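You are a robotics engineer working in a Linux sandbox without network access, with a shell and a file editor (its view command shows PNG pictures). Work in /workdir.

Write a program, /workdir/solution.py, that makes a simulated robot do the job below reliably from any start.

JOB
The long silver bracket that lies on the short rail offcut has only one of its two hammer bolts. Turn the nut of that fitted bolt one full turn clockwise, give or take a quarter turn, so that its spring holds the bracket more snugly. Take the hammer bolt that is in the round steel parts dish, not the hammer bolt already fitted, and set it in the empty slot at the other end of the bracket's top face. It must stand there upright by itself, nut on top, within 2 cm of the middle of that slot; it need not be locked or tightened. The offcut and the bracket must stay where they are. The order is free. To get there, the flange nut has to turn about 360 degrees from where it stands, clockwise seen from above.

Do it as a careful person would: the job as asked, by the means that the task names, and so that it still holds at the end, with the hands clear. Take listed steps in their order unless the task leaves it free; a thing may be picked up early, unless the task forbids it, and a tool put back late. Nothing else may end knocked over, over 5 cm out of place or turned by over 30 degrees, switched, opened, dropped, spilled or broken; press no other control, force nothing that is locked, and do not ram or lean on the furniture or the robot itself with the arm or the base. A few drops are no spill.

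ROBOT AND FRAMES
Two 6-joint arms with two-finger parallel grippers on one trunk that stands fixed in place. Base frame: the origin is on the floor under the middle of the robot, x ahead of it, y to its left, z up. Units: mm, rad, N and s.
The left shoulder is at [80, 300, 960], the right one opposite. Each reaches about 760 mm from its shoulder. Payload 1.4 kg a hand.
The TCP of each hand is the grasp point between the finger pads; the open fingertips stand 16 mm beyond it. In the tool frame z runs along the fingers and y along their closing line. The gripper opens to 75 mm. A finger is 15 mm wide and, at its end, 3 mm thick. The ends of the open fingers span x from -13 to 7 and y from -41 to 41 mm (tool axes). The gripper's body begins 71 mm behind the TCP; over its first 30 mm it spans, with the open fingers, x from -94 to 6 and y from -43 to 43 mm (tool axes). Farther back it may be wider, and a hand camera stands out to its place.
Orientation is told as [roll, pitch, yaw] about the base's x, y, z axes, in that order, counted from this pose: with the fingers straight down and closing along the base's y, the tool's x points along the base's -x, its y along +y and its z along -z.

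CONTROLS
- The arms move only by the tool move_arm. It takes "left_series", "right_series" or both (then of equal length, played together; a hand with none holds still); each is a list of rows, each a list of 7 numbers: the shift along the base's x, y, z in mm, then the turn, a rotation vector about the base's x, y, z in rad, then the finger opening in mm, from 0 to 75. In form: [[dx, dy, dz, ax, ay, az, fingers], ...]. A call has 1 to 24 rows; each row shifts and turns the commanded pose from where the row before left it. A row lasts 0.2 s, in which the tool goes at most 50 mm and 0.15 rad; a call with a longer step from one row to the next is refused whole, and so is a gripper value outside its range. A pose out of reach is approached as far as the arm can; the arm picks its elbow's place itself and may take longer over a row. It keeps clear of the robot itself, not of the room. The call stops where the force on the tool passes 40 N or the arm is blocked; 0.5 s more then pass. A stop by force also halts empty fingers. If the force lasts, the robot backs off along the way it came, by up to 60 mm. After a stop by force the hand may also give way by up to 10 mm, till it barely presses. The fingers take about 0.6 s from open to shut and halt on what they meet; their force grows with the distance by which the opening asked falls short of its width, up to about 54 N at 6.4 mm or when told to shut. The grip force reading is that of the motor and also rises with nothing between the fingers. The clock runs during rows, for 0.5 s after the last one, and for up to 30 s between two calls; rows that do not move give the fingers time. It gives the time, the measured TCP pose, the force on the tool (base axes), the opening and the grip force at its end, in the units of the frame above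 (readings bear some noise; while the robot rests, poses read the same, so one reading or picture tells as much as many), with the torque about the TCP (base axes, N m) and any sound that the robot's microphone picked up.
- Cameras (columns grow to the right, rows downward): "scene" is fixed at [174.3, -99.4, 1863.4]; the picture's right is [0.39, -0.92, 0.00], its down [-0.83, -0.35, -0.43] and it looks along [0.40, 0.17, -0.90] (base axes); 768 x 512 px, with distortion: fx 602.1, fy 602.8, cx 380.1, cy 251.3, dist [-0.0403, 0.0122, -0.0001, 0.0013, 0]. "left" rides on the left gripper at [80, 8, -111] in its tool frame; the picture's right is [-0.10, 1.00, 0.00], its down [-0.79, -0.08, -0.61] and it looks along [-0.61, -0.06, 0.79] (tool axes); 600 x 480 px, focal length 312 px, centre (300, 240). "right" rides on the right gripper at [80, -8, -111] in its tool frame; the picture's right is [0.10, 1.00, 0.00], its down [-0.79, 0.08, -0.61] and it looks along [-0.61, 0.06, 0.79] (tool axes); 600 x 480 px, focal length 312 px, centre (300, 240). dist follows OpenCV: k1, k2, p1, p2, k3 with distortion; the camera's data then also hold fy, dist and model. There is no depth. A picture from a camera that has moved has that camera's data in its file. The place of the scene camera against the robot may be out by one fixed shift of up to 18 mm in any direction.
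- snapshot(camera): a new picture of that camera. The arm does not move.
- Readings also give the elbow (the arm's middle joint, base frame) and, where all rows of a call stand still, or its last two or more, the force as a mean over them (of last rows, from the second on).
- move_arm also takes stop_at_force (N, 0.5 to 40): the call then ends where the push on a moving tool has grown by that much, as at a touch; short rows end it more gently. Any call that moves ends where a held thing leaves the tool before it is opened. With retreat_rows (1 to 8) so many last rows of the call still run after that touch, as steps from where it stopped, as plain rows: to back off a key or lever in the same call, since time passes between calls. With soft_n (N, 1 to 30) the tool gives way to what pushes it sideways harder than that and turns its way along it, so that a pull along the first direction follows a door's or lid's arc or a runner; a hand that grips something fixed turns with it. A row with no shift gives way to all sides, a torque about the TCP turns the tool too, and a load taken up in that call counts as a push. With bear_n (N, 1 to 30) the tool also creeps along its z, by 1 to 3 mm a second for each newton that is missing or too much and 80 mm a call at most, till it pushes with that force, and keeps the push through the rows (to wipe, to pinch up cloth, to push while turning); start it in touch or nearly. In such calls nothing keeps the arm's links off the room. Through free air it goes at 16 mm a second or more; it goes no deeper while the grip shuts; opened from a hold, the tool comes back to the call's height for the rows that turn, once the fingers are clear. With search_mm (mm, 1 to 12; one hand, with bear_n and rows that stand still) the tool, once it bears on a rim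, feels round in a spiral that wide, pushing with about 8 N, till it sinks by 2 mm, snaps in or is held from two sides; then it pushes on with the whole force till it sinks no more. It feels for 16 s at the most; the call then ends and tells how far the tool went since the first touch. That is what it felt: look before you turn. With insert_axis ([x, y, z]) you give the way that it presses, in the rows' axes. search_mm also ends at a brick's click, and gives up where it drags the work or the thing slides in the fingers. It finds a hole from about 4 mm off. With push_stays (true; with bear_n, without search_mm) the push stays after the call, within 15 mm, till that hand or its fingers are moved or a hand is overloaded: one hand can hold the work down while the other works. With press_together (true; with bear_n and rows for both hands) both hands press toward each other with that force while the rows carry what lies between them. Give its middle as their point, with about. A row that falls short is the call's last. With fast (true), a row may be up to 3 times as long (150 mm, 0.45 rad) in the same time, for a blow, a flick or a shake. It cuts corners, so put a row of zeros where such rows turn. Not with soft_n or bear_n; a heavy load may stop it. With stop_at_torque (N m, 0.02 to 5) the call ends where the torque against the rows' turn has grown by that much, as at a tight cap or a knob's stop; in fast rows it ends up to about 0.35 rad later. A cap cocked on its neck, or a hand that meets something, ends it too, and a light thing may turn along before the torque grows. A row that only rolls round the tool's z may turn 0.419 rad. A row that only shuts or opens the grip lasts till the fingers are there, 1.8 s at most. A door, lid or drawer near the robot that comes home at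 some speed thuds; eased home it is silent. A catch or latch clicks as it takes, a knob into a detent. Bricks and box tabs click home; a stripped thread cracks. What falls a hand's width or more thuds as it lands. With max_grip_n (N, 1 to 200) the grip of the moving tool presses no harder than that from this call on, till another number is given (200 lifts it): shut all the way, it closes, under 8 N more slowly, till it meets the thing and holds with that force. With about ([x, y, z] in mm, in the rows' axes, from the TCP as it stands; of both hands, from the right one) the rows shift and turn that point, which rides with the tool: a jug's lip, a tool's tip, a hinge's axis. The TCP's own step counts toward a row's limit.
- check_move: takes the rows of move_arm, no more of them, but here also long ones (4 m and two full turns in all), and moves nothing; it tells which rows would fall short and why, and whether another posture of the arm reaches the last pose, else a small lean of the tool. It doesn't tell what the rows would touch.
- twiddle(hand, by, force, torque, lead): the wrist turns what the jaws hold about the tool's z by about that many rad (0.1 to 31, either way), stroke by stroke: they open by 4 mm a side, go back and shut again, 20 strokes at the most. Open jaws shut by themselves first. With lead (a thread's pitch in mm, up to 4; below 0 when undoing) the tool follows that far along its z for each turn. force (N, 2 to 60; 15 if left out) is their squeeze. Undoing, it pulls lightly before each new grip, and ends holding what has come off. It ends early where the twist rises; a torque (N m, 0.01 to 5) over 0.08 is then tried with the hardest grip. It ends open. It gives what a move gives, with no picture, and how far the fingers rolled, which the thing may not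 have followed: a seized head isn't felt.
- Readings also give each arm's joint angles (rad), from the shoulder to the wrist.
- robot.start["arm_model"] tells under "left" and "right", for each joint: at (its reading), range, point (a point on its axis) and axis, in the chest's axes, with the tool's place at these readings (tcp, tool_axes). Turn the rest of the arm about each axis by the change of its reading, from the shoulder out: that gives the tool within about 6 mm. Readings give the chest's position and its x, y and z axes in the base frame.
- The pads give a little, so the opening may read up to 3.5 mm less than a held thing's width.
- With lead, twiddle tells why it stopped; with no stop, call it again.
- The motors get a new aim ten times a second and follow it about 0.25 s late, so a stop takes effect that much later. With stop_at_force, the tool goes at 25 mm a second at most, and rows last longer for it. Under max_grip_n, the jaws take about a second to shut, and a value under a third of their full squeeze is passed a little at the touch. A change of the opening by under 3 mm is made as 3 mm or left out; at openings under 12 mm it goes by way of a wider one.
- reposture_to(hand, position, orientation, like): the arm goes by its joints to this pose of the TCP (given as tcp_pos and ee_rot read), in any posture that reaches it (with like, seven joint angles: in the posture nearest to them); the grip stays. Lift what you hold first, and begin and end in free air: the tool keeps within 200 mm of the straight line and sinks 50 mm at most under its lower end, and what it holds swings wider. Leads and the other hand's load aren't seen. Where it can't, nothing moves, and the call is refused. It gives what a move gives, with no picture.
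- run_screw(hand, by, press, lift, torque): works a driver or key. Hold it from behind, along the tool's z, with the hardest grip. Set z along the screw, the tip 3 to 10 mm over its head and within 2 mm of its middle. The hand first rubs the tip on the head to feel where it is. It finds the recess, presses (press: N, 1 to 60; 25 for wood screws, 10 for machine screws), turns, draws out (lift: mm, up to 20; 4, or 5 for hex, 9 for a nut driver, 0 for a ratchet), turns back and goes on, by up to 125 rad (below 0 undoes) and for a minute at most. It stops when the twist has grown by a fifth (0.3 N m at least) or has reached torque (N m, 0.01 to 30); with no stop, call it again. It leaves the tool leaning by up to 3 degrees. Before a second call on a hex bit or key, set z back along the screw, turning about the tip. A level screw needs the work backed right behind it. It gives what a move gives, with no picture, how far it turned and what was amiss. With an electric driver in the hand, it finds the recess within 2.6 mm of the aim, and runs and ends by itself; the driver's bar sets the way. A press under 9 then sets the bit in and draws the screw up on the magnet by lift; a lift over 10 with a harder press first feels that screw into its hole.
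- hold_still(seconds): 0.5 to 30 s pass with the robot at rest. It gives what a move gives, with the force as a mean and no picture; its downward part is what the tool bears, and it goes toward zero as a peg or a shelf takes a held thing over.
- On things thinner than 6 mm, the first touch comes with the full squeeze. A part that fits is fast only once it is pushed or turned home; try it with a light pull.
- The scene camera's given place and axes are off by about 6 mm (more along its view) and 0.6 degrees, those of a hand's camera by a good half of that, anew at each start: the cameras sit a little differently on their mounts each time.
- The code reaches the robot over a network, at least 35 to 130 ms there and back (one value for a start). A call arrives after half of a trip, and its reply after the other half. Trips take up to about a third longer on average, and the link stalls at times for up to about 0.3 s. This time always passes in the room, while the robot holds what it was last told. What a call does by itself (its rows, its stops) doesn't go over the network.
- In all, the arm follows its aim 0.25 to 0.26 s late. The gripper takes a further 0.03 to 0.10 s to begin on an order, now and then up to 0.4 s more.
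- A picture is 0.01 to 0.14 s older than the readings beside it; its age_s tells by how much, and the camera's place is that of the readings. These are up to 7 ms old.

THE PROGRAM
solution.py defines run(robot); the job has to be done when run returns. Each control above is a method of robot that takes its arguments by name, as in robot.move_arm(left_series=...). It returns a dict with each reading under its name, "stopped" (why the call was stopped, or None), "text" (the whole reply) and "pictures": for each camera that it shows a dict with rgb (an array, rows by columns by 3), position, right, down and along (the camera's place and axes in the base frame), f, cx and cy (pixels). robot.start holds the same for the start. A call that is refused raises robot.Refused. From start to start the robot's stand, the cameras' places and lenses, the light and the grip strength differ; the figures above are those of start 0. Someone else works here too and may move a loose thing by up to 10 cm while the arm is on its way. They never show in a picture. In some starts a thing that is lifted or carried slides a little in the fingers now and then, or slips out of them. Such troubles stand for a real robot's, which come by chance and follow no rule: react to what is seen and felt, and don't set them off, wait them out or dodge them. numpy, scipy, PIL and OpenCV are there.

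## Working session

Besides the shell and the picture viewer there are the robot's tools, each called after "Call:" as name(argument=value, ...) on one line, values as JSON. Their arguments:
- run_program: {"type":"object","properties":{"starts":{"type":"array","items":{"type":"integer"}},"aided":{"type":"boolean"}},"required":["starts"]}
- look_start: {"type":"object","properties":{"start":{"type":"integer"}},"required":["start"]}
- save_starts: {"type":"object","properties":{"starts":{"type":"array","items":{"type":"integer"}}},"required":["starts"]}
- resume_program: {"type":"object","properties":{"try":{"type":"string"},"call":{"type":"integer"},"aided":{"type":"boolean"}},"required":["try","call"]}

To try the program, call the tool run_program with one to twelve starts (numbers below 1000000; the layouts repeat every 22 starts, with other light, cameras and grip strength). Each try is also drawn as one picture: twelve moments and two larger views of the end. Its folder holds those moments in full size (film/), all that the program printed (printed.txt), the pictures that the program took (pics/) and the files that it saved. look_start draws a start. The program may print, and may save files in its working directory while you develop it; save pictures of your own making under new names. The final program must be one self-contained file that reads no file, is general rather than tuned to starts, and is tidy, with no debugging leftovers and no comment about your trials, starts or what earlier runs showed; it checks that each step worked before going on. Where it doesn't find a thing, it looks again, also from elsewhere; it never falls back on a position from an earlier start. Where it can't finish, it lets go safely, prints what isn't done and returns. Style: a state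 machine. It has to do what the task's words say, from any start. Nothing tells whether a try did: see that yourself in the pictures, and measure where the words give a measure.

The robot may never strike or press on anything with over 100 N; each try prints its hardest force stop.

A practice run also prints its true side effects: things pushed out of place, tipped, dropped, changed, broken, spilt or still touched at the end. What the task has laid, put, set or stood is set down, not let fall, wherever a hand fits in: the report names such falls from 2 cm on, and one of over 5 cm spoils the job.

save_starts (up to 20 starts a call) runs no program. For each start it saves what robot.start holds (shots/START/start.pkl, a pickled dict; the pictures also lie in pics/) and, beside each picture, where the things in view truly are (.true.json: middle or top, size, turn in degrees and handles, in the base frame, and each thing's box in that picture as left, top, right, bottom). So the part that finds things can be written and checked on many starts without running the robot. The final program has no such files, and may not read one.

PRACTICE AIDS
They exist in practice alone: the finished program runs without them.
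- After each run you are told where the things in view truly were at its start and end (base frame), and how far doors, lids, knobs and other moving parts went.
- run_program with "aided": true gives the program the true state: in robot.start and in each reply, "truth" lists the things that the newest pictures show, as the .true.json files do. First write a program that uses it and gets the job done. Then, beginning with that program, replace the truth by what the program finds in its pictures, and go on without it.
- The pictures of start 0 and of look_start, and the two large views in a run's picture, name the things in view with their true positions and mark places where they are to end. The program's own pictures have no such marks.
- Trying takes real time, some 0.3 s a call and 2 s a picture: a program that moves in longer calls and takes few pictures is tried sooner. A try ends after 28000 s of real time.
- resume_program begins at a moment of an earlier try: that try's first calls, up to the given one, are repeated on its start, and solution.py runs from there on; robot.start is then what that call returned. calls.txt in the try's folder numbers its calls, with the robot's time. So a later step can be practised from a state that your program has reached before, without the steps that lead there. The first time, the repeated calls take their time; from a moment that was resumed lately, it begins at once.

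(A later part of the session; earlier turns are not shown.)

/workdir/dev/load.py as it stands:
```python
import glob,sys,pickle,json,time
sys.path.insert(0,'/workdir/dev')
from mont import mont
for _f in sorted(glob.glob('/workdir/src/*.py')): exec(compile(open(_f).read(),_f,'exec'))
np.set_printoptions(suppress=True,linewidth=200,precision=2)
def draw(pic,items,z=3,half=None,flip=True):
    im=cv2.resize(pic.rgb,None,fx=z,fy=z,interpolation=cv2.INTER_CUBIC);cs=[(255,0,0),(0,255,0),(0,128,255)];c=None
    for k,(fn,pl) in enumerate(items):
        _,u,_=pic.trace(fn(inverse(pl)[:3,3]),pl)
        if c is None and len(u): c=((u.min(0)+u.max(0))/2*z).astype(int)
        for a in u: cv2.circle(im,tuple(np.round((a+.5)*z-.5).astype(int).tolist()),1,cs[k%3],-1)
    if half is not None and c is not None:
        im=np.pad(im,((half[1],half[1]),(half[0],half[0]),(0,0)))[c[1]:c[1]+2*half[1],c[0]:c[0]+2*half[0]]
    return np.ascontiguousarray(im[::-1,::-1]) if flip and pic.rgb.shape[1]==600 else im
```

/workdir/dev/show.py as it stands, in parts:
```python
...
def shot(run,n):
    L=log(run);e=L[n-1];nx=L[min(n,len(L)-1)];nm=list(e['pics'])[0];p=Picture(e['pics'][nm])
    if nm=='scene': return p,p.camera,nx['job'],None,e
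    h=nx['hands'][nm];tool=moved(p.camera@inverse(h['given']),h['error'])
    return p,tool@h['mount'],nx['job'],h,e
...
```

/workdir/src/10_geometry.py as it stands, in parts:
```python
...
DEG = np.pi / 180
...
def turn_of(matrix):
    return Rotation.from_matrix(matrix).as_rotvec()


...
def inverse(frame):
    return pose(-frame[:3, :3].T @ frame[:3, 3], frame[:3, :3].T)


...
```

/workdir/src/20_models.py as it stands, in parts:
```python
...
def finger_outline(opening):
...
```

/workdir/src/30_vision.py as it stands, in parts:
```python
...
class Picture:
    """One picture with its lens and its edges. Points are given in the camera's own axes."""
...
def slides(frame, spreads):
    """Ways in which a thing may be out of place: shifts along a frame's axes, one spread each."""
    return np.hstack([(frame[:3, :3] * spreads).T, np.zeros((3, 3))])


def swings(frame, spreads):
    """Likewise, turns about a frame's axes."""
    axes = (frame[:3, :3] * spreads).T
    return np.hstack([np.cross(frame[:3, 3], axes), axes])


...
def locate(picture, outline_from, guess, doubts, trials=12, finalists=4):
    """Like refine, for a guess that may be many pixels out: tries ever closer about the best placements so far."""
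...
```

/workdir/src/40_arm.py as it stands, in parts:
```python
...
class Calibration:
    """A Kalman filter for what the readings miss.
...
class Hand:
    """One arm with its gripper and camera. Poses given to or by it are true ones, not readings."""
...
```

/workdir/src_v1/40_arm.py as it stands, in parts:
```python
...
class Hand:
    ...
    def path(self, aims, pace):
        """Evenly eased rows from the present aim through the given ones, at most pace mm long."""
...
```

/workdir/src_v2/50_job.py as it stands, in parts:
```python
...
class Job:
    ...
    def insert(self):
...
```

Call:
run_program(starts=[1001,2002,3003,40004,500005,60007])

```text
start 1001: the program ran to its end; ended at 465 s after 303 calls; force stops 0; side effects: bolt was pushed out of place; picture: runs/021_start1001/film.png
truly, at the start (base frame, mm): flange nut middle [535.0, 112.0, 976.0], turned to 0.0 degrees (shut 0.0, open 1438.0); hammer bolt middle [560.0, -170.0, 890.0], turned 180.0 degrees; long bracket middle [519.0, 62.0, 916.0], turned 90.0 degrees; sprung washer middle [560.0, -170.0, 878.0], slid to -0.0 (shut 0.0, open 18.0); flange nut middle [560.0, -170.0, 904.0], turned to 0.0 degrees (shut 0.0, open 1438.0); steel parts dish middle [560.0, -170.0, 871.0], turned 180.0 degrees; rail offcut middle [535.0, 112.0, 900.0], turned 90.0 degrees; hammer bolt middle [535.0, 112.0, 962.0], turned -180.0 degrees; sprung washer middle [535.0, 112.0, 961.0], slid to 11.0 (shut 0.0, open 18.0); short bracket middle [720.0, -20.0, 856.0], turned -110.0 degrees
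truly, at the end (base frame, mm): flange nut middle [536.0, 111.0, 978.0], turned to 229.4 degrees (shut 0.0, open 1438.0); hammer bolt middle [531.0, 11.0, 976.0], turned 179.0 degrees; long bracket middle [518.0, 62.0, 916.0], turned 89.0 degrees; sprung washer middle [536.0, 111.0, 961.0], slid to 8.0 (shut 0.0, open 18.0); hammer bolt middle [536.0, 111.0, 965.0], turned -91.0 degrees; steel parts dish middle [560.0, -170.0, 871.0], turned -180.0 degrees; rail offcut middle [536.0, 112.0, 900.0], turned 90.0 degrees; flange nut middle [531.0, 11.0, 990.0], turned to 0.3 degrees (shut 0.0, open 1438.0); sprung washer middle [531.0, 11.0, 964.0], slid to -0.0 (shut 0.0, open 18.0)
truly, parts that move: flange nut turns from 0 (shut) to 1438 (open) degrees: 0 at the start, 0 to 77.7 on the way, 77.7 at the end; sprung washer slides from 0 (shut) to 18 (open) mm: -0 at the start, -0 to 11 on the way, -0 at the end; flange nut turns from 0 (shut) to 1438 (open) degrees: 0 at the start, 0 to 0 on the way, 0 at the end; flange nut turns from 0 (shut) to 1438 (open) degrees: 78.3 at the start, 75.4 to 78.3 on the way, 76.1 at the end; flange nut turns from 0 (shut) to 1438 (open) degrees: 65.7 at the start, 60.8 to 92.4 on the way, 92.4 at the end; flange nut turns from 0 (shut) to 1438 (open) degrees: 60.8 at the start, 60.8 to 65.9 on the way, 65.9 at the end; flange nut turns from 0 (shut) to 1438 (open) degrees: 123.2 at the start, 109.1 to 123.2 on the way, 109.9 at the end; flange nut turns from 0 (shut) to 1438 (open) degrees: 109.8 at the start, 109.8 to 110 on the way, 110 at the end
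Trouble: the left arm stopped short: stopped in row 4 (left hand): the held thing left the tool; the commanded pose is now the measured one
Trouble: the fingers do not get the fitted nut by its flats
Trouble: the left arm does not reach that far
Trouble: the fingers do not get the fitted nut by its flats
Trouble: the fitted nut is not seen
Trouble: the fitted nut is not seen
Trouble: the bolt's head does not go into the slot
Not done: turning the fitted nut one turn clockwise

start 2002: the program ran to its end; ended at 458 s after 263 calls; force stops 0; side effects: none; picture: runs/021_start2002/film.png
truly, at the start (base frame, mm): flange nut middle [585.0, 212.0, 976.0], turned to 0.0 degrees (shut 0.0, open 1438.0); hammer bolt middle [610.0, -70.0, 890.0], turned 180.0 degrees; long bracket middle [569.0, 162.0, 916.0], turned 90.0 degrees; rail offcut middle [585.0, 212.0, 900.0], turned 90.0 degrees; hammer bolt middle [585.0, 212.0, 962.0], turned -180.0 degrees; sprung washer middle [585.0, 212.0, 961.0], slid to 11.0 (shut 0.0, open 18.0); sprung washer middle [610.0, -70.0, 878.0], slid to -0.0 (shut 0.0, open 18.0); flange nut middle [610.0, -70.0, 904.0], turned to 0.0 degrees (shut 0.0, open 1438.0); steel parts dish middle [610.0, -70.0, 871.0], turned 180.0 degrees; ring spanner middle [797.0, 304.0, 854.0], turned -168.0 degrees; marker pen middle [810.0, 220.0, 859.0], turned -155.0 degrees; short bracket middle [770.0, 80.0, 856.0], turned -110.0 degrees
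truly, at the end (base frame, mm): flange nut middle [585.0, 212.0, 974.0], turned to 360.2 degrees (shut 0.0, open 1438.0); hammer bolt middle [612.0, -71.0, 890.0], turned 179.0 degrees; long bracket middle [569.0, 162.0, 916.0], turned 90.0 degrees; sprung washer middle [585.0, 212.0, 961.0], slid to 11.0 (shut 0.0, open 18.0); hammer bolt middle [585.0, 212.0, 962.0], turned 179.0 degrees; rail offcut middle [585.0, 212.0, 900.0], turned 90.0 degrees; flange nut middle [612.0, -71.0, 904.0], turned to 2.1 degrees (shut 0.0, open 1438.0); sprung washer middle [612.0, -71.0, 878.0], slid to -0.0 (shut 0.0, open 18.0); steel parts dish middle [610.0, -70.0, 871.0], turned 180.0 degrees
truly, parts that move: flange nut turns from 0 (shut) to 1438 (open) degrees: 0 at the start, 0 to 96.2 on the way, 96.2 at the end; sprung washer slides from 0 (shut) to 18 (open) mm: 11 at the start, -0 to 11 on the way, -0 at the end; flange nut turns from 0 (shut) to 1438 (open) degrees: 0 at the start, 0 to 0 on the way, 0 at the end; flange nut turns from 0 (shut) to 1438 (open) degrees: 125.8 at the start, 125.8 to 305.2 on the way, 305.2 at the end; flange nut turns from 0 (shut) to 1438 (open) degrees: 332.6 at the start, 332.6 to 360.2 on the way, 360.2 at the end; flange nut turns from 0 (shut) to 1438 (open) degrees: 0 at the start, 0 to 0 on the way, 0 at the end; flange nut turns from 0 (shut) to 1438 (open) degrees: 0 at the start, 0 to 0 on the way, 0 at the end; flange nut turns from 0 (shut) to 1438 (open) degrees: 0 at the start, 0 to 0 on the way, 0 at the end
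Trouble: the bolt's head does not go into the slot
Trouble: the bolt's head does not go into the slot
Trouble: the bolt's head does not go into the slot
Trouble: the bolt's head does not go into the slot
Trouble: the bolt's head does not go into the slot
Trouble: the bolt's head does not go into the slot
Not done: standing the spare bolt in the empty slot

start 3003: the program ran to its end; ended at 383 s after 222 calls; force stops 0; side effects: none; picture: runs/021_start3003/film.png
truly, at the start (base frame, mm): flange nut middle [535.0, 112.0, 976.0], turned to 0.0 degrees (shut 0.0, open 1438.0); hammer bolt middle [560.0, -170.0, 890.0], turned 180.0 degrees; long bracket middle [519.0, 62.0, 916.0], turned 90.0 degrees; sprung washer middle [560.0, -170.0, 878.0], slid to -0.0 (shut 0.0, open 18.0); flange nut middle [560.0, -170.0, 904.0], turned to 0.0 degrees (shut 0.0, open 1438.0); steel parts dish middle [560.0, -170.0, 871.0], turned 180.0 degrees; rail offcut middle [535.0, 112.0, 900.0], turned 90.0 degrees; hammer bolt middle [535.0, 112.0, 962.0], turned -180.0 degrees; sprung washer middle [535.0, 112.0, 961.0], slid to 11.0 (shut 0.0, open 18.0); short bracket middle [720.0, -20.0, 856.0], turned -110.0 degrees
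truly, at the end (base frame, mm): flange nut middle [534.0, 112.0, 974.0], turned to 361.9 degrees (shut 0.0, open 1438.0); hammer bolt middle [567.0, -169.0, 890.0], turned -180.0 degrees; long bracket middle [519.0, 62.0, 916.0], turned 90.0 degrees; sprung washer middle [534.0, 112.0, 961.0], slid to 11.0 (shut 0.0, open 18.0); hammer bolt middle [534.0, 112.0, 962.0], turned -180.0 degrees; flange nut middle [567.0, -169.0, 904.0], turned to 0.1 degrees (shut 0.0, open 1438.0); rail offcut middle [535.0, 112.0, 900.0], turned 90.0 degrees; sprung washer middle [567.0, -169.0, 878.0], slid to -0.0 (shut 0.0, open 18.0); steel parts dish middle [560.0, -170.0, 871.0], turned -180.0 degrees; ring spanner middle [747.0, 204.0, 854.0], turned -168.0 degrees
truly, parts that move: flange nut turns from 0 (shut) to 1438 (open) degrees: 0 at the start, 0 to 80 on the way, 80 at the end; sprung washer slides from 0 (shut) to 18 (open) mm: -0 at the start, -0 to 11 on the way, -0 at the end; flange nut turns from 0 (shut) to 1438 (open) degrees: 0 at the start, 0 to 0 on the way, 0 at the end; flange nut turns from 0 (shut) to 1438 (open) degrees: 110.2 at the start, 110.2 to 290 on the way, 290 at the end; flange nut turns from 0 (shut) to 1438 (open) degrees: 319.3 at the start, 319.3 to 319.3 on the way, 319.3 at the end; flange nut turns from 0 (shut) to 1438 (open) degrees: 322.1 at the start, 322.1 to 361.9 on the way, 361.9 at the end; flange nut turns from 0 (shut) to 1438 (open) degrees: 0 at the start, 0 to 0 on the way, 0 at the end; flange nut turns from 0 (shut) to 1438 (open) degrees: 0 at the start, 0 to 0 on the way, 0 at the end
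Trouble: the bolt's head does not go into the slot
Trouble: the bolt's head does not go into the slot
Trouble: the bolt's head does not go into the slot
Trouble: the bolt's head does not go into the slot
Trouble: the bolt's head does not go into the slot
Trouble: the bolt's head does not go into the slot
Not done: standing the spare bolt in the empty slot

start 40004: the program ran to its end; ended at 216 s after 136 calls; force stops 0; side effects: none; picture: runs/021_start40004/film.png
truly, at the start (base frame, mm): flange nut middle [535.0, 162.0, 976.0], turned to 0.0 degrees (shut 0.0, open 1438.0); hammer bolt middle [560.0, -120.0, 890.0], turned 180.0 degrees; long bracket middle [519.0, 112.0, 916.0], turned 90.0 degrees; sprung washer middle [560.0, -120.0, 878.0], slid to -0.0 (shut 0.0, open 18.0); flange nut middle [560.0, -120.0, 904.0], turned to 0.0 degrees (shut 0.0, open 1438.0); steel parts dish middle [560.0, -120.0, 871.0], turned 180.0 degrees; rail offcut middle [535.0, 162.0, 900.0], turned 90.0 degrees; hammer bolt middle [535.0, 162.0, 962.0], turned -180.0 degrees; sprung washer middle [535.0, 162.0, 961.0], slid to 11.0 (shut 0.0, open 18.0); ring spanner middle [747.0, 254.0, 854.0], turned -168.0 degrees
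truly, at the end (base frame, mm): flange nut middle [535.0, 162.0, 974.0], turned to 361.0 degrees (shut 0.0, open 1438.0); hammer bolt middle [532.0, 61.0, 976.0], turned -180.0 degrees; long bracket middle [519.0, 112.0, 916.0], turned 90.0 degrees; sprung washer middle [535.0, 162.0, 961.0], slid to 11.0 (shut 0.0, open 18.0); hammer bolt middle [535.0, 162.0, 962.0], turned 179.0 degrees; rail offcut middle [535.0, 162.0, 900.0], turned 90.0 degrees; flange nut middle [532.0, 61.0, 990.0], turned to 0.9 degrees (shut 0.0, open 1438.0); sprung washer middle [532.0, 61.0, 964.0], slid to -0.0 (shut 0.0, open 18.0); steel parts dish middle [560.0, -120.0, 871.0], turned -180.0 degrees; ring spanner middle [747.0, 254.0, 854.0], turned -168.0 degrees
truly, parts that move: flange nut turns from 0 (shut) to 1438 (open) degrees: 0 at the start, 0 to 72.8 on the way, 72.8 at the end; sprung washer slides from 0 (shut) to 18 (open) mm: -0 at the start, -0 to 11 on the way, -0 at the end; flange nut turns from 0 (shut) to 1438 (open) degrees: 0 at the start, 0 to 0 on the way, -0 at the end; flange nut turns from 0 (shut) to 1438 (open) degrees: 103.6 at the start, 103.6 to 285.1 on the way, 285.1 at the end; flange nut turns from 0 (shut) to 1438 (open) degrees: 315.3 at the start, 315.3 to 361 on the way, 361 at the end; flange nut turns from 0 (shut) to 1438 (open) degrees: 0 at the start, 0 to 0 on the way, 0 at the end; flange nut turns from 0 (shut) to 1438 (open) degrees: 0 at the start, 0 to 0 on the way, 0 at the end; flange nut turns from 0 (shut) to 1438 (open) degrees: 0 at the start, 0 to 0 on the way, 0 at the end

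start 500005: the program ran to its end; ended at 211 s after 129 calls; force stops 0; side effects: none; picture: runs/021_start500005/film.png
truly, at the start (base frame, mm): flange nut middle [535.0, 112.0, 976.0], turned to 0.0 degrees (shut 0.0, open 1438.0); hammer bolt middle [560.0, -170.0, 890.0], turned 180.0 degrees; long bracket middle [519.0, 62.0, 916.0], turned 90.0 degrees; sprung washer middle [560.0, -170.0, 878.0], slid to -0.0 (shut 0.0, open 18.0); flange nut middle [560.0, -170.0, 904.0], turned to 0.0 degrees (shut 0.0, open 1438.0); steel parts dish middle [560.0, -170.0, 871.0], turned 180.0 degrees; rail offcut middle [535.0, 112.0, 900.0], turned 90.0 degrees; hammer bolt middle [535.0, 112.0, 962.0], turned -180.0 degrees; sprung washer middle [535.0, 112.0, 961.0], slid to 11.0 (shut 0.0, open 18.0); short bracket middle [720.0, -20.0, 856.0], turned -110.0 degrees
truly, at the end (base frame, mm): flange nut middle [535.0, 112.0, 974.0], turned to 360.4 degrees (shut 0.0, open 1438.0); hammer bolt middle [532.0, 11.0, 976.0], turned 180.0 degrees; long bracket middle [519.0, 62.0, 916.0], turned 90.0 degrees; sprung washer middle [535.0, 112.0, 961.0], slid to 11.0 (shut 0.0, open 18.0); hammer bolt middle [535.0, 112.0, 962.0], turned 180.0 degrees; rail offcut middle [535.0, 112.0, 900.0], turned 90.0 degrees; steel parts dish middle [560.0, -170.0, 871.0], turned -180.0 degrees; flange nut middle [532.0, 11.0, 990.0], turned to 0.4 degrees (shut 0.0, open 1438.0); sprung washer middle [532.0, 11.0, 964.0], slid to -0.0 (shut 0.0, open 18.0)
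truly, parts that move: flange nut turns from 0 (shut) to 1438 (open) degrees: 0 at the start, 0 to 81.2 on the way, 81.2 at the end; sprung washer slides from 0 (shut) to 18 (open) mm: -0 at the start, -0 to 11 on the way, -0 at the end; flange nut turns from 0 (shut) to 1438 (open) degrees: 0 at the start, 0 to 0 on the way, 0 at the end; flange nut turns from 0 (shut) to 1438 (open) degrees: 110.7 at the start, 110.7 to 289.1 on the way, 289.1 at the end; flange nut turns from 0 (shut) to 1438 (open) degrees: 319.5 at the start, 319.5 to 360.4 on the way, 360.4 at the end; flange nut turns from 0 (shut) to 1438 (open) degrees: 0 at the start, 0 to 0 on the way, 0 at the end; flange nut turns from 0 (shut) to 1438 (open) degrees: 0 at the start, 0 to 0 on the way, 0 at the end; flange nut turns from 0 (shut) to 1438 (open) degrees: 0 at the start, 0 to 0 on the way, 0 at the end

start 60007: the program ran to its end; ended at 240 s after 147 calls; force stops 0; side effects: none; picture: runs/021_start60007/film.png
truly, at the start (base frame, mm): flange nut middle [535.0, 162.0, 976.0], turned to 0.0 degrees (shut 0.0, open 1438.0); hammer bolt middle [560.0, -120.0, 890.0], turned 180.0 degrees; long bracket middle [519.0, 112.0, 916.0], turned 90.0 degrees; sprung washer middle [560.0, -120.0, 878.0], slid to -0.0 (shut 0.0, open 18.0); flange nut middle [560.0, -120.0, 904.0], turned to 0.0 degrees (shut 0.0, open 1438.0); steel parts dish middle [560.0, -120.0, 871.0], turned 180.0 degrees; rail offcut middle [535.0, 162.0, 900.0], turned 90.0 degrees; hammer bolt middle [535.0, 162.0, 962.0], turned -180.0 degrees; sprung washer middle [535.0, 162.0, 961.0], slid to 11.0 (shut 0.0, open 18.0); ring spanner middle [747.0, 254.0, 854.0], turned -168.0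 degrees
truly, at the end (base frame, mm): flange nut middle [534.0, 163.0, 974.0], turned to 367.8 degrees (shut 0.0, open 1438.0); hammer bolt middle [532.0, 62.0, 976.0], turned 180.0 degrees; long bracket middle [519.0, 112.0, 916.0], turned 90.0 degrees; sprung washer middle [534.0, 163.0, 961.0], slid to 11.0 (shut 0.0, open 18.0); hammer bolt middle [534.0, 163.0, 962.0], turned -178.0 degrees; rail offcut middle [535.0, 162.0, 900.0], turned 90.0 degrees; flange nut middle [532.0, 62.0, 990.0], turned to 0.3 degrees (shut 0.0, open 1438.0); sprung washer middle [532.0, 62.0, 964.0], slid to -0.0 (shut 0.0, open 18.0); steel parts dish middle [560.0, -120.0, 871.0], turned -180.0 degrees
truly, parts that move: flange nut turns from 0 (shut) to 1438 (open) degrees: 0 at the start, 0 to 73.2 on the way, 73.2 at the end; sprung washer slides from 0 (shut) to 18 (open) mm: -0 at the start, -0 to 11 on the way, -0 at the end; flange nut turns from 0 (shut) to 1438 (open) degrees: 0 at the start, 0 to 0 on the way, 0 at the end; flange nut turns from 0 (shut) to 1438 (open) degrees: 77.3 at the start, 77.3 to 77.3 on the way, 77.3 at the end; flange nut turns from 0 (shut) to 1438 (open) degrees: 107.8 at the start, 107.8 to 288.8 on the way, 288.8 at the end; flange nut turns from 0 (shut) to 1438 (open) degrees: 315.3 at the start, 315.3 to 367.8 on the way, 367.8 at the end; flange nut turns from 0 (shut) to 1438 (open) degrees: 0 at the start, 0 to 0 on the way, 0 at the end; flange nut turns from 0 (shut) to 1438 (open) degrees: 0 at the start, 0 to 0 on the way, 0 at the end
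Trouble: the bolt's head does not go into the slot
```

```bash
cd /workdir && head -120 runs/021_start1001/notes.txt | cut -c1-200 | grep -v ' rail q' | head -95
```

```text
[0] == survey
[1] scene True q 0.57/494 [528.18 104.56 967.99] [ 552.83 -179.26  858.58]
[1] == find_nut
[2] moved [-1.   0.7  1.8] [ 0.3 -0.3  0. ] elbow 1.88 [0.2, 0.9, -0.5] [-0.01, -0.04, -0.01]
[3] jaws 75 75.10 [0.2, 1.4, -1.8] [-0.03, -0.02, -0.01] []
[4] moved [-0.4 -1.2 -3. ] [ 0.2 -0.1 -0.2] elbow 1.20 [-6.7, 4.4, -6.2] [-0.07, -0.06, -0.03]
[7] mount q 0.40/106 [-3.1 -4.8  2.4] [ 0.2 -0.1 -0.1]
[8] moved [ 1.  -0.4 -1.7] [-0.   0.1  0. ] elbow 1.23 [-1.9, -0.4, 0.8] [0.05, 0.03, 0.07]
[8] == check_nut
[10] nut q 0.42/92 [-0.2  0.1  0.1] turned 0.0 [] []
[10] == grip_nut
[10] stroke 40.00 30.78 79.35
[11] moved [ 1.1  0.8 -1.7] [ 0.1  0.1 -0.1] elbow 0.94 [-3.5, 3.7, -0.8] [-0.02, 0.01, -0.04]
[13] nut q 0.46/87 [-0.1 -0.2  0.2] turned 1.4 [] []
[16] settle True [ 0.8   0.91 -0.49] elbow 0.95
[17] jaws 0 16.60 [4.0, -2.4, 1.1] [0.02, 0.05, 0.05] []
[17] == turn_nut
[18] moved [-0.7  4.3  0.1] [0.5 0.4 0.7] elbow 1.28 [3.1, -3.1, 1.8] [-0.04, -0.06, 0.1]
[19] moved [-1.2  6.9 -0.5] [1.4 0.6 1.2] elbow 1.36 [-0.9, 0.5, 2.5] [-0.01, -0.09, 0.08]
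[20] moved [ 0.2 10.3 -0.8] [1.5 0.1 1.3] elbow 1.24 [-6.8, 2.5, 0.6] [0.09, -0.11, 0.11]
[21] moved [-0.   1.   0.5] [ 0.2 -0.   0.2] elbow 1.24 [-1.0, 0.2, -0.3] [0.0, -0.06, 0.0]
[22] jaws 44 43.60 [-1.3, -0.2, -0.6] [0.01, 0.0, -0.01] []
[22] == check_nut
[24] nut q 0.42/91 [-0.2  0.1 -0.1] turned 77.5 [] []
[24] == grip_nut
[24] stroke 40.00 13.29 61.86
[25] moved [ 0.4 -0.  -1.9] [ 0.1  0.1 -0.3] elbow 1.20 [-4.7, 3.3, -2.4] [-0.04, -0.03, -0.03]
[27] nut q 0.44/91 [-0.1 -0.2  0.1] turned 79.0 [] []
[28] settle True [-0.08  0.05 -0.02] elbow 1.23
[29] jaws 0 0.00 [1.9, -2.1, -0.2] [0.04, 0.1, 0.03] []
[30] jaws 44 44.10 [4.7, -2.1, 1.8] [-0.01, 0.03, 0.01] []
[32] nut q 0.45/85 [ 0.2 -0.   0.3] turned 78.2 [] []
[34] settle True [-0.05 -0.6  -1.11] elbow 1.23
[35] jaws 0 0.00 [1.3, -2.1, 1.7] [0.03, 0.08, -0.06] []
[36] jaws 44 43.70 [0.4, -1.3, 0.6] [-0.05, 0.05, -0.03] []
[38] nut q 0.42/92 [ 0.5 -0.   0.4] turned 67.2 [] []
[40] settle True [ 0.22  0.62 -0.01] elbow 1.09
[41] jaws 0 16.60 [-0.9, 1.8, 0.5] [0.07, 0.0, -0.03] []
[41] == turn_nut
[42] STOPPED stopped in row 4 (left hand): the held thing left the tool; the commanded pose is now the measured one
[42] TROUBLE in move the left arm stopped short: stopped in row 4 (left hand): the held thing left the tool; the commanded pose is now the measured one 
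[42] == recover
[44] moved [-0.1 -0.3  0. ] [0. 0. 0.] elbow 1.21 [0.4, -0.4, 0.3] [-0.02, 0.02, -0.05]
[45] jaws 54 54.40 [0.6, 0.0, -0.4] [-0.09, 0.03, -0.05] []
[45] == survey
[46] moved [1.5 0.1 3.7] [-0.  -1.1  0.3] elbow 1.89 [2.4, -1.0, 2.1] [0.01, -0.04, 0.03]
[47] jaws 75 75.10 [2.2, 0.0, 1.3] [0.02, -0.06, 0.03] []
[49] scene True q 0.56/494 [528.18 104.56 967.99] [ 552.85 -179.23  858.52]
[49] == find_nut
[50] moved [ 0.4 -0.1 -0.7] [-0.   0.1 -0.1] elbow 1.90 [-0.1, -0.3, 1.6] [0.01, 0.0, -0.01]
[51] jaws 75 75.10 [0.1, -0.3, 0.9] [0.0, 0.0, -0.03] []
[52] moved [ 0.3 -0.1 -2.1] [0.1 0.3 0.1] elbow 1.24 [0.0, 1.4, -0.6] [-0.01, 0.01, -0.04]
[55] moved [-0.8 -0.2 -1.4] [0.1 0.6 0.2] elbow 1.31 [-5.2, 0.8, -1.5] [0.01, 0.06, 0.05]
[55] == check_nut
[57] nut q 0.42/92 [0.5 0.5 0.3] turned 86.2 [] []
[57] == grip_nut
[57] stroke 40.00 4.53 53.10
[58] moved [-1.3 -1.1 -1.8] [ 0.1  0.1 -0.3] elbow 1.31 [-5.3, 2.6, -2.1] [-0.03, 0.01, -0.01]
[60] nut q 0.46/91 [0.  0.3 0.3] turned 86.2 [] []
[61] settle True [-0.52 -0.22 -0.44] elbow 1.32
[62] jaws 0 0.00 [-2.1, 0.5, 1.0] [0.07, 0.08, 0.05] []
[63] jaws 44 44.50 [0.2, 0.0, 0.2] [-0.03, 0.04, 0.03] []
[65] nut q 0.44/85 [0.2 0.1 0.2] turned 89.8 [] []
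[66] settle True [-0.28  0.36  1.14] elbow 1.33
[67] jaws 0 10.30 [5.1, -2.2, 2.0] [0.04, 0.04, 0.01] []
[68] jaws 44 44.30 [4.3, -3.2, 1.2] [0.06, 0.01, 0.04] []
[70] nut q 0.48/91 [0.  0.3 0.3] turned 89.2 [] []
[72] settle True [-0.08  0.55 -0.61] elbow 1.34
[73] jaws 0 0.00 [3.0, -2.3, 0.6] [0.06, 0.09, -0.01] []
[74] jaws 44 43.90 [1.1, -1.1, -0.4] [0.01, 0.08, -0.03] []
[76] nut q 0.42/91 [0.2 0.1 0.2] turned 83.0 [] []
[78] settle True [-1.12  0.47 -0.94] elbow 1.30
[79] jaws 0 0.00 [0.6, -0.1, 1.4] [0.06, 0.15, -0.04] []
[80] jaws 44 44.10 [0.2, -1.4, 1.5] [-0.03, 0.14, -0.01] []
[80] TROUBLE in grip_nut the fingers do not get the fitted nut by its flats 
[80] == recover
[82] moved [-1.1 -0.7  0.1] [ 0.   0.1 -0.2] elbow 1.29 [0.4, -0.7, 0.0] [0.01, 0.04, -0.01]
[83] jaws 54 54.20 [-1.8, 0.7, -0.2] [-0.01, -0.05, 0.0] []
[83] == survey
[84] moved [0.5 1.1 3.3] [-0.  -0.9 -0. ] elbow 1.90 [1.6, -1.6, 0.6] [0.0, -0.04, 0.1]
[85] jaws 75 75.10 [1.3, -0.2, 0.0] [0.03, -0.04, 0.0] []
[86] scene True q 0.56/494 [528.18 104.56 967.99] [ 552.88 -179.24  858.46]
[86] == find_nut
[87] moved [ 0.8  0.6 -1.9] [0.  0.4 0. ] elbow 1.90 [-0.7, 0.1, 0.4] [-0.02, -0.01, -0.04]
[88] jaws 75 75.10 [-1.0, 0.2, 0.3] [-0.01, -0.04, -0.02] []
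[89] moved [ 0.1 -0.2 -1.2] [-0.   0.1  0.1] elbow 1.26 [-4.7, 3.5, -4.9] [-0.04, -0.04, -0.03]
[92] moved [-2.6  0.4 -2.5] [ 0.2  0.9 -0. ] elbow 1.31 [-1.9, 0.2, -0.8] [0.06, 0.08, 0.02]
[92] == check_nut
[94] nut q 0.45/92 [0.5 0.2 0.4] turned 76.5 [] []
[94] == grip_nut
[94] stroke 40.00 14.24 62.81
[95] moved [-0.9  0.3 -0.4] [ 0.2 -0.  -0.2] elbow 1.21 [-4.1, 2.7, -1.5] [-0.05, -0.03, -0.05]
[97] nut q 0.47/91 [0.3 0.1 0.4] turned 76.9 [] []
[100] settle True [-0.55 -0.07 -0.55] elbow 1.22
[101] jaws 0 0.00 [0.2, 0.1, -1.1] [0.06, 0.1, -0.03] []
```

```bash
cd /workdir && for s in 2002 3003; do grep plan runs/021_start$s/notes.txt; sed -n '/== lift_bolt/,$p' runs/021_start$s/notes.txt | cut -c1-200 | head -32; done
```

```text
[92] plan right 60.00 10.38
[177] plan right 60.00 7.40
[106] == lift_bolt
[109] held q 0.48/144 [ 5.99 -0.06 13.15] [ 0.01 -2.36  0.05] 16.70 []
[109] == carry_bolt
[110] moved [-0.5  0.2  0. ] [-0.4  0.2 -0.1] elbow 0.79 [-4.3, -4.3, -1.8] [0.01, 0.06, 0.06]
[112] held q 0.57/144 [ 5.85 -0.15 13.38] [0.22 0.43 0.34] 16.70 []
[112] rail q 0.57/234 surprise [-0.2 -1.5 -4. ] [-0.6  0.1  0.8] err [-16.9  17.9  24.7] [ 1.9 -1.5 -0.8]
[112] AT SLOT [-36.1   -2.1   16.13] [-2.36  9.92 20.3 ] [ 5.12 -5.24  0.34] [-3.0, -3.8, -1.7] [-0.03, 0.03, 0.06]
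[112] == aim_bolt
[113] moved [-1.4  2.9  5.2] [ 0.3 -0.3  0.4] elbow 0.76 [2.0, 3.8, 1.4] [-0.08, 0.1, 0.01]
[116] held q 0.56/144 [ 6.   -0.17 13.01] [ 0.04 -0.43  0.05] 16.70 []
[116] rail q 0.61/204 surprise [-2.2  2.3  0.1] [-0.  -0.1  0.4] err [-19.2  19.9  25.2] [ 1.8 -1.6 -0.4]
[116] AT SLOT [-13.68   3.62  11.35] [19.71 15.61 17.77] [ 6.33 -8.64  0.59] [-2.3, -1.0, 0.5] [-0.06, 0.02, 0.01]
[117] moved [-1.3 -0.1 -1.2] [-0.2  0.5  0. ] elbow 0.74 [-9.2, -9.3, -4.5] [0.02, -0.08, 0.02]
[117] settle True [-1.81 -0.35 -1.19] elbow 0.74
[117] == insert_bolt
[119] moved [ 4.9  1.8 12.7] [ 2.1 -2.  -0.7] elbow 0.80 [-1.4, -4.0, -1.9] [0.02, -0.01, 0.04]
[121] held q 0.52/121 [ 6.   -0.15 13.22] [-0.74 -1.36 -0.39] 16.70 []
[121] rail q 0.60/127 surprise [ 2.5 -3.3 -0.1] [ 0.2 -0.1 -0.6] err [-16.5  16.9  24.8] [ 2.  -1.7 -0.9]
[121] AT SLOT [-16.52  -6.26  -2.93] [17.    5.28  3.68] [  2.38 -10.37  -0.53] [-1.1, -3.5, -1.0] [0.09, 0.01, 0.07]
[123] moved [ 7.7 -0.9 15.1] [ 2.1 -2.4 -0.9] elbow 0.79 [-7.5, -10.6, -4.7] [0.12, -0.1, 0.03]
[125] held q 0.52/108 [ 6.01 -0.14 13.27] [-0.42 -1.14 -0.24] 16.70 []
[125] rail q 0.60/124 surprise [ 0.1 -0.3  0. ] [ 0.   0.  -0.2] err [-16.5  16.7  24.7] [ 2.  -1.7 -1.1]
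[125] AT SLOT [-16.22  -6.12  -6.05] [17.22  5.27  1.18] [  2.23 -11.46  -0.79] [-3.7, -5.8, -2.6] [0.14, -0.11, 0.05]
[127] moved [ 7.6 -1.2 15. ] [ 1.9 -2.2 -1. ] elbow 0.77 [-3.9, -7.1, -2.2] [0.02, -0.07, 0.04]
[129] held q 0.50/109 [ 5.86 -0.11 13.56] [-0.12 -1.83  0.09] 16.70 []
[129] rail q 0.59/126 surprise [ 0.4  0.2 -0.3] [-0.  -0.1  0.2] err [-16.1  16.9  24.4] [ 2.  -1.8 -0.9]
[129] AT SLOT [-15.56  -5.91  -6.53] [17.71  5.36  1.63] [  2.17 -13.08  -0.96] [1.4, -1.2, 0.7] [0.0, -0.01, 0.03]
[129] TROUBLE in insert_bolt the bolt's head does not go into the slot 
[129] == recover
[130] == carry_bolt
[131] moved [-2.9  2.8  0.8] [ 0.1 -0.1  0.3] elbow 0.78 [4.1, 3.4, 0.7] [-0.01, -0.08, -0.02]
[133] held q 0.56/145 [ 5.73 -0.06 14.14] [-0.29 -1.79 -0.93] 16.70 []
[96] plan right 48.00 11.05
[166] plan right 48.00 11.08
[107] == lift_bolt
[110] held q 0.43/143 [ 4.76 -0.13 17.16] [ 1.01 -1.46 -0.23] 16.60 []
[110] == carry_bolt
[111] moved [-2.2  0.7 -2.9] [-0.3  0.7  0.1] elbow 1.35 [-4.2, -3.3, -3.5] [0.02, 0.02, 0.09]
[113] held q 0.53/143 [ 4.83 -0.11 17.08] [-0.05 -0.24  0.17] 16.60 []
[113] rail q 0.59/264 surprise [-0.4 -1.7 -2.5] [-0.2  0.3  0.1] err [-22.5   6.   16.6] [-0.4 -0.1  0.3]
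[113] AT SLOT [-38.53  -1.37  14.59] [-4.74 10.47 18.89] [ 5.63 -5.28  0.08] [-3.5, -3.5, -2.2] [-0.02, 0.05, 0.09]
[113] == aim_bolt
[114] moved [-0.2 -1.3 -3.3] [-0.1  0.5 -0.1] elbow 1.28 [-7.5, -5.3, -4.0] [-0.02, 0.01, -0.04]
[116] held q 0.48/143 [ 4.74 -0.11 17.13] [-0.2  0.2  0.4] 16.60 []
[116] rail q 0.58/228 surprise [-1.2  2.  -0.2] [-0.  -0.2  0.2] err [-23.7   8.2  16.4] [-0.4 -0.3  0.5]
[116] AT SLOT [-11.74  -0.6    3.63] [22.06 11.15  8.16] [ 6.25 -5.46 -0.02] [-2.7, -2.3, -1.5] [-0.05, 0.03, -0.06]
[116] settle True [-1.73  0.91 -1.38] elbow 1.28
[116] == insert_bolt
[118] moved [ 3.8 -0.5 14. ] [ 1.2 -2.2 -0.4] elbow 1.15 [-5.4, -4.6, -2.0] [0.11, -0.01, 0.02]
[120] held q 0.49/115 [ 4.66 -0.04 17.16] [-0.3  -0.46 -0.17] 16.60 []
[120] rail q 0.54/187 surprise [ 2.1 -2.6  0.3] [ 0.2  0.1 -0.5] err [-21.6   5.4  16.9] [-0.2 -0.2  0. ]
[120] AT SLOT [-18.77  -8.46  -1.14] [15.32  3.21  0.69] [ 1.56 -2.53 -0.54] [-5.0, -4.9, -0.7] [0.09, 0.01, -0.01]
[120] TROUBLE in insert_bolt the bolt's head does not go into the slot 
[120] == recover
[121] == carry_bolt
[122] moved [-0.4 -0.5  1.5] [ 0.1 -0.2  0.1] elbow 1.32 [5.3, 3.0, 1.3] [-0.04, 0.0, -0.01]
[124] held q 0.53/142 [ 4.77 -0.06 17.14] [-0.13  0.08  0.24] 16.60 []
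[124] rail q 0.57/293 surprise [-0.8  0.9 -0.6] [-0.2  0.1  0.3] err [-22.4   6.3  16.1] [-0.4 -0.2  0.3]
[124] AT SLOT [-36.32   0.41  20.74] [-2.63 12.37 25.57] [ 6.17 -5.99  0.36] [4.9, 3.7, 0.8] [-0.08, 0.03, 0.02]
[124] == aim_bolt
[125] moved [-1.8 -0.6 -1.7] [0.  0.2 0.2] elbow 1.27 [-0.5, -0.1, 0.8] [-0.06, 0.1, -0.05]
[127] held q 0.49/142 [ 4.73 -0.11 17.16] [ 0.01 -0.14  0.11] 16.60 []
[127] rail q 0.57/233 surprise [-1.4  1.8  0.4] [ 0.  -0.2  0.1] err [-23.8   8.2  16.6] [-0.4 -0.3  0.4]
[127] AT SLOT [-12.97  -0.33   5.6 ] [20.75 11.53 10.46] [ 6.15 -6.06  0.18] [-3.2, -1.3, -2.1] [-0.04, 0.08, -0.05]
[128] moved [-1.1 -0.   0.1] [ 0.3 -0.1  0. ] elbow 1.27 [-4.8, -3.8, -2.8] [-0.02, -0.03, -0.04]
[128] settle True [-1.06  0.24  0.1 ] elbow 1.27
```

```bash
cd /workdir && for s in 3003 1001 60007 40004 500005; do echo $s; sed -n '/== lift_bolt/,$p' runs/021_start$s/notes.txt | grep -A4 -B2 '== insert_bolt' | grep -E 'SLOT|settle' | cut -c1-110; done; grep -h mount runs/02[01]*/notes.txt runs/018*/notes.txt | awk '{print $4}' | sort | tr '\n' ' '; python3 - <<'E'
import sys;sys.path.insert(0,'dev')
from show import *
p,cam,j,h,e=shot('21.1001',7)
im=draw(p,[(lambda eye:finger_outline(h['opening']),inverse(h['mount'])),(lambda eye:finger_outline(h['opening']),inverse(h['given']))],z=2,flip=False)
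from PIL import Image;Image.fromarray(im).save('v/a.png')
E
```

```text
3003
[116] AT SLOT [-11.74  -0.6    3.63] [22.06 11.15  8.16] [ 6.25 -5.46 -0.02] [-2.7, -2.3, -1.5] [-0.05, 0.03, 
[116] settle True [-1.73  0.91 -1.38] elbow 1.28
[120] AT SLOT [-18.77  -8.46  -1.14] [15.32  3.21  0.69] [ 1.56 -2.53 -0.54] [-5.0, -4.9, -0.7] [0.09, 0.01, -
[128] settle True [-1.06  0.24  0.1 ] elbow 1.27
[132] AT SLOT [-18.94  -7.9   -1.24] [15.13  3.81  0.76] [ 1.44 -2.87 -0.46] [-5.2, -5.5, -0.9] [0.07, 0.01, 0
[142] settle True [-0.13 -0.8   0.07] elbow 1.26
[146] AT SLOT [-17.96  -8.54  -1.09] [16.15  3.05  1.  ] [ 1.69 -2.96 -0.67] [-4.7, -5.6, -1.5] [0.06, -0.01, 
[188] AT SLOT [-11.3   -0.87   4.75] [22.42 11.1   9.31] [ 5.65 -5.7   0.32] [-5.0, -3.7, -2.6] [0.01, 0.06, -
[188] settle True [-1.29  0.64 -0.25] elbow 1.23
[192] AT SLOT [-19.83  -8.62  -1.39] [14.27  3.05  0.07] [ 1.09 -2.09 -0.55] [-4.4, -5.9, -1.2] [0.05, 0.02, 0
[199] AT SLOT [-11.65  -2.02   4.97] [22.04  9.95  9.8 ] [ 5.91 -6.09  0.35] [-4.2, -2.7, -3.4] [-0.04, 0.08, 
[199] settle True [-1.63 -0.51 -0.04] elbow 1.23
[203] AT SLOT [-19.98  -9.33  -1.14] [14.15  2.22  0.61] [ 1.28 -2.53 -0.74] [-5.5, -6.0, -1.3] [0.02, 0.01, 0
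[210] AT SLOT [-11.69  -0.73   4.6 ] [21.9  11.43  9.7 ] [ 6.09 -6.48  0.71] [-5.2, -3.4, -1.9] [-0.04, 0.06, 
[210] settle True [-1.66  0.78 -0.41] elbow 1.19
[214] AT SLOT [-17.64  -7.15  -0.95] [16.4   4.71  0.59] [ 1.61 -2.05 -0.23] [-5.7, -4.5, -1.7] [0.06, 0.0, -0
1001
[279] settle True [-1.37  0.41 -0.77] elbow 1.28
[283] AT SLOT [-19.84  -6.76  -1.08] [14.31  4.65  0.84] [ 1.45 -2.73 -0.94] [-4.2, -4.4, -1.5] [0.07, -0.03, 
[291] settle True [0.64 0.85 1.12] elbow 1.27
[295] AT SLOT [-17.92  -6.21  -8.02] [16.28  5.08 -6.38] [ 1.31 -2.31 -1.15] [-3.7, -5.6, -3.0] [0.1, -0.1, 0.
60007
[121] settle True [-0.01 -0.32 -2.35] elbow 1.13
[125] AT SLOT [-16.29  -7.8   -1.1 ] [17.91  3.44  1.09] [ 2.11 -2.94 -1.2 ] [-4.6, -6.0, -1.4] [0.09, -0.01, 
[134] settle True [-0.28  0.77 -0.69] elbow 1.07
[138] AT SLOT [-14.5   -6.36  -8.89] [19.59  5.23 -6.79] [ 1.13 -3.11 -0.65] [-3.4, -5.5, -2.9] [0.11, -0.04, 
40004
[124] settle True [-0.06  0.36 -2.47] elbow 1.10
[128] AT SLOT [-19.14  -6.59  -6.74] [15.    4.95 -5.9 ] [ 0.97 -1.09 -0.77] [-4.1, -5.8, -2.4] [0.09, -0.04, 
500005
[117] settle True [ 0.63 -0.35  1.13] elbow 1.23
[121] AT SLOT [-16.12  -6.19  -8.71] [18.04  5.25 -7.06] [ 1.43 -2.3  -0.88] [-2.8, -4.6, -2.7] [0.13, -0.07, 
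0.40/106 0.69/106 0.71/106 0.72/106 0.72/106 0.72/106 0.73/106 0.74/106 0.74/106 0.74/106 0.75/106 0.75/106 0.75/106 0.75/106 0.75/106 0.75/106 0.76/106 0.76/106 0.77/106 0.77/106 0.78/106 0.78/106 0.79/106 0.79/106 0.79/106 0.80/106 0.80/106 0.82/106 0.82/106 0.83/106 0.83/106 0.83/106 0.83/106 0.84/106 0.84/106 0.84/106 0.84/106 0.84/106 0.85/106 0.85/106 
```

View /workdir/v/a.png

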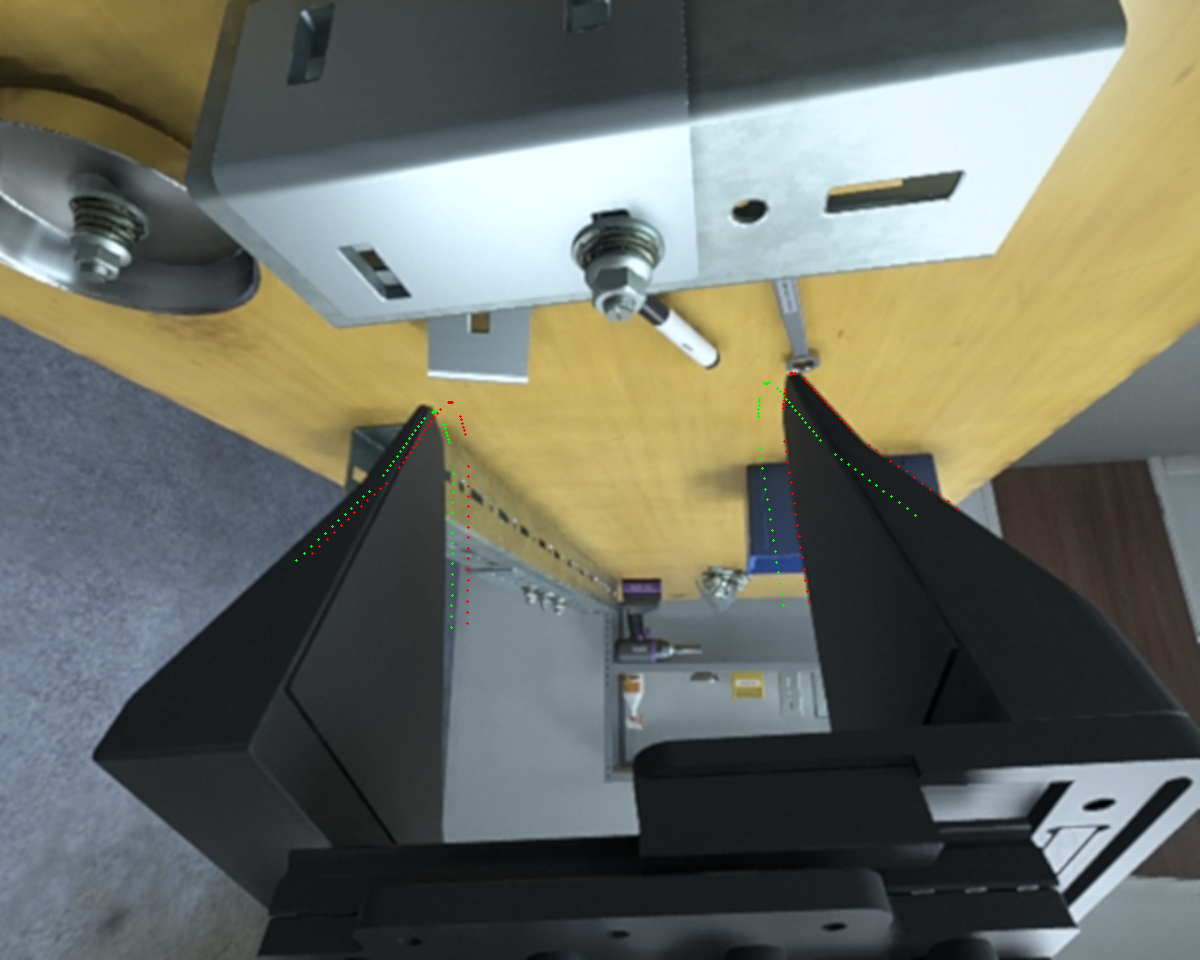

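```bash
cd /workdir && cat > dev/m1.py <<'E'
from show import *
def fitm(pic,given,opening,sp,trials,fin):
    guess=inverse(given)
    doubts=np.vstack([slides(np.eye(4),sp),swings(np.eye(4),[0.25*DEG]*3)])
    f=locate(pic,lambda eye:finger_outline(opening),guess,doubts,trials=trials,finalists=fin)
    d=f.placement@inverse(guess)
    return f.quality,d[:3,3],turn_of(d[:3,:3])/DEG
p,cam,j,h,e=shot('21.1001',7)
t=time.time();print(fitm(p,h['given'],h['opening'],[3.5,3.5,7],24,4),time.time()-t)
R=[]
for s in range(40):
    st=pickle.load(open('shots/%d/start.pkl'%s,'rb'))
    class Rb: start=st
    for n in('left','right'):
        h=Hand(Rb,n,Calibration());q,d,r=fitm(Picture(st['pictures'][n]),h.given_mount,h.opening,[3.5,3.5,7],24,4)
        R.append(np.r_[q,d,r])
R=np.array(R);print(np.sort(R[:,0]));print(R.mean(0),R.std(0),abs(R).max(0))
E
python3 dev/m1.py
```

```text
(0.7325095306238445, array([  1.86,   0.16, -14.1 ]), array([-0.  , -0.03,  0.04])) 0.29059600830078125
[0.57 0.6  0.6  0.6  0.61 0.61 0.63 0.64 0.64 0.64 0.65 0.65 0.67 0.67 0.69 0.7  0.71 0.71 0.71 0.71 0.72 0.72 0.72 0.72 0.72 0.73 0.73 0.73 0.73 0.73 0.74 0.74 0.74 0.74 0.74 0.74 0.74 0.74 0.74
 0.75 0.75 0.75 0.75 0.76 0.76 0.77 0.77 0.77 0.77 0.77 0.78 0.78 0.78 0.78 0.78 0.78 0.78 0.79 0.79 0.79 0.79 0.79 0.79 0.8  0.8  0.8  0.8  0.81 0.81 0.81 0.81 0.81 0.81 0.81 0.82 0.82 0.83 0.84
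 0.84 0.85]
[ 0.74  0.23  0.02 -0.02 -0.    0.04  0.07] [0.06 2.15 1.91 3.85 0.1  0.07 0.15] [0.85 5.47 4.32 9.85 0.31 0.23 0.38]
```

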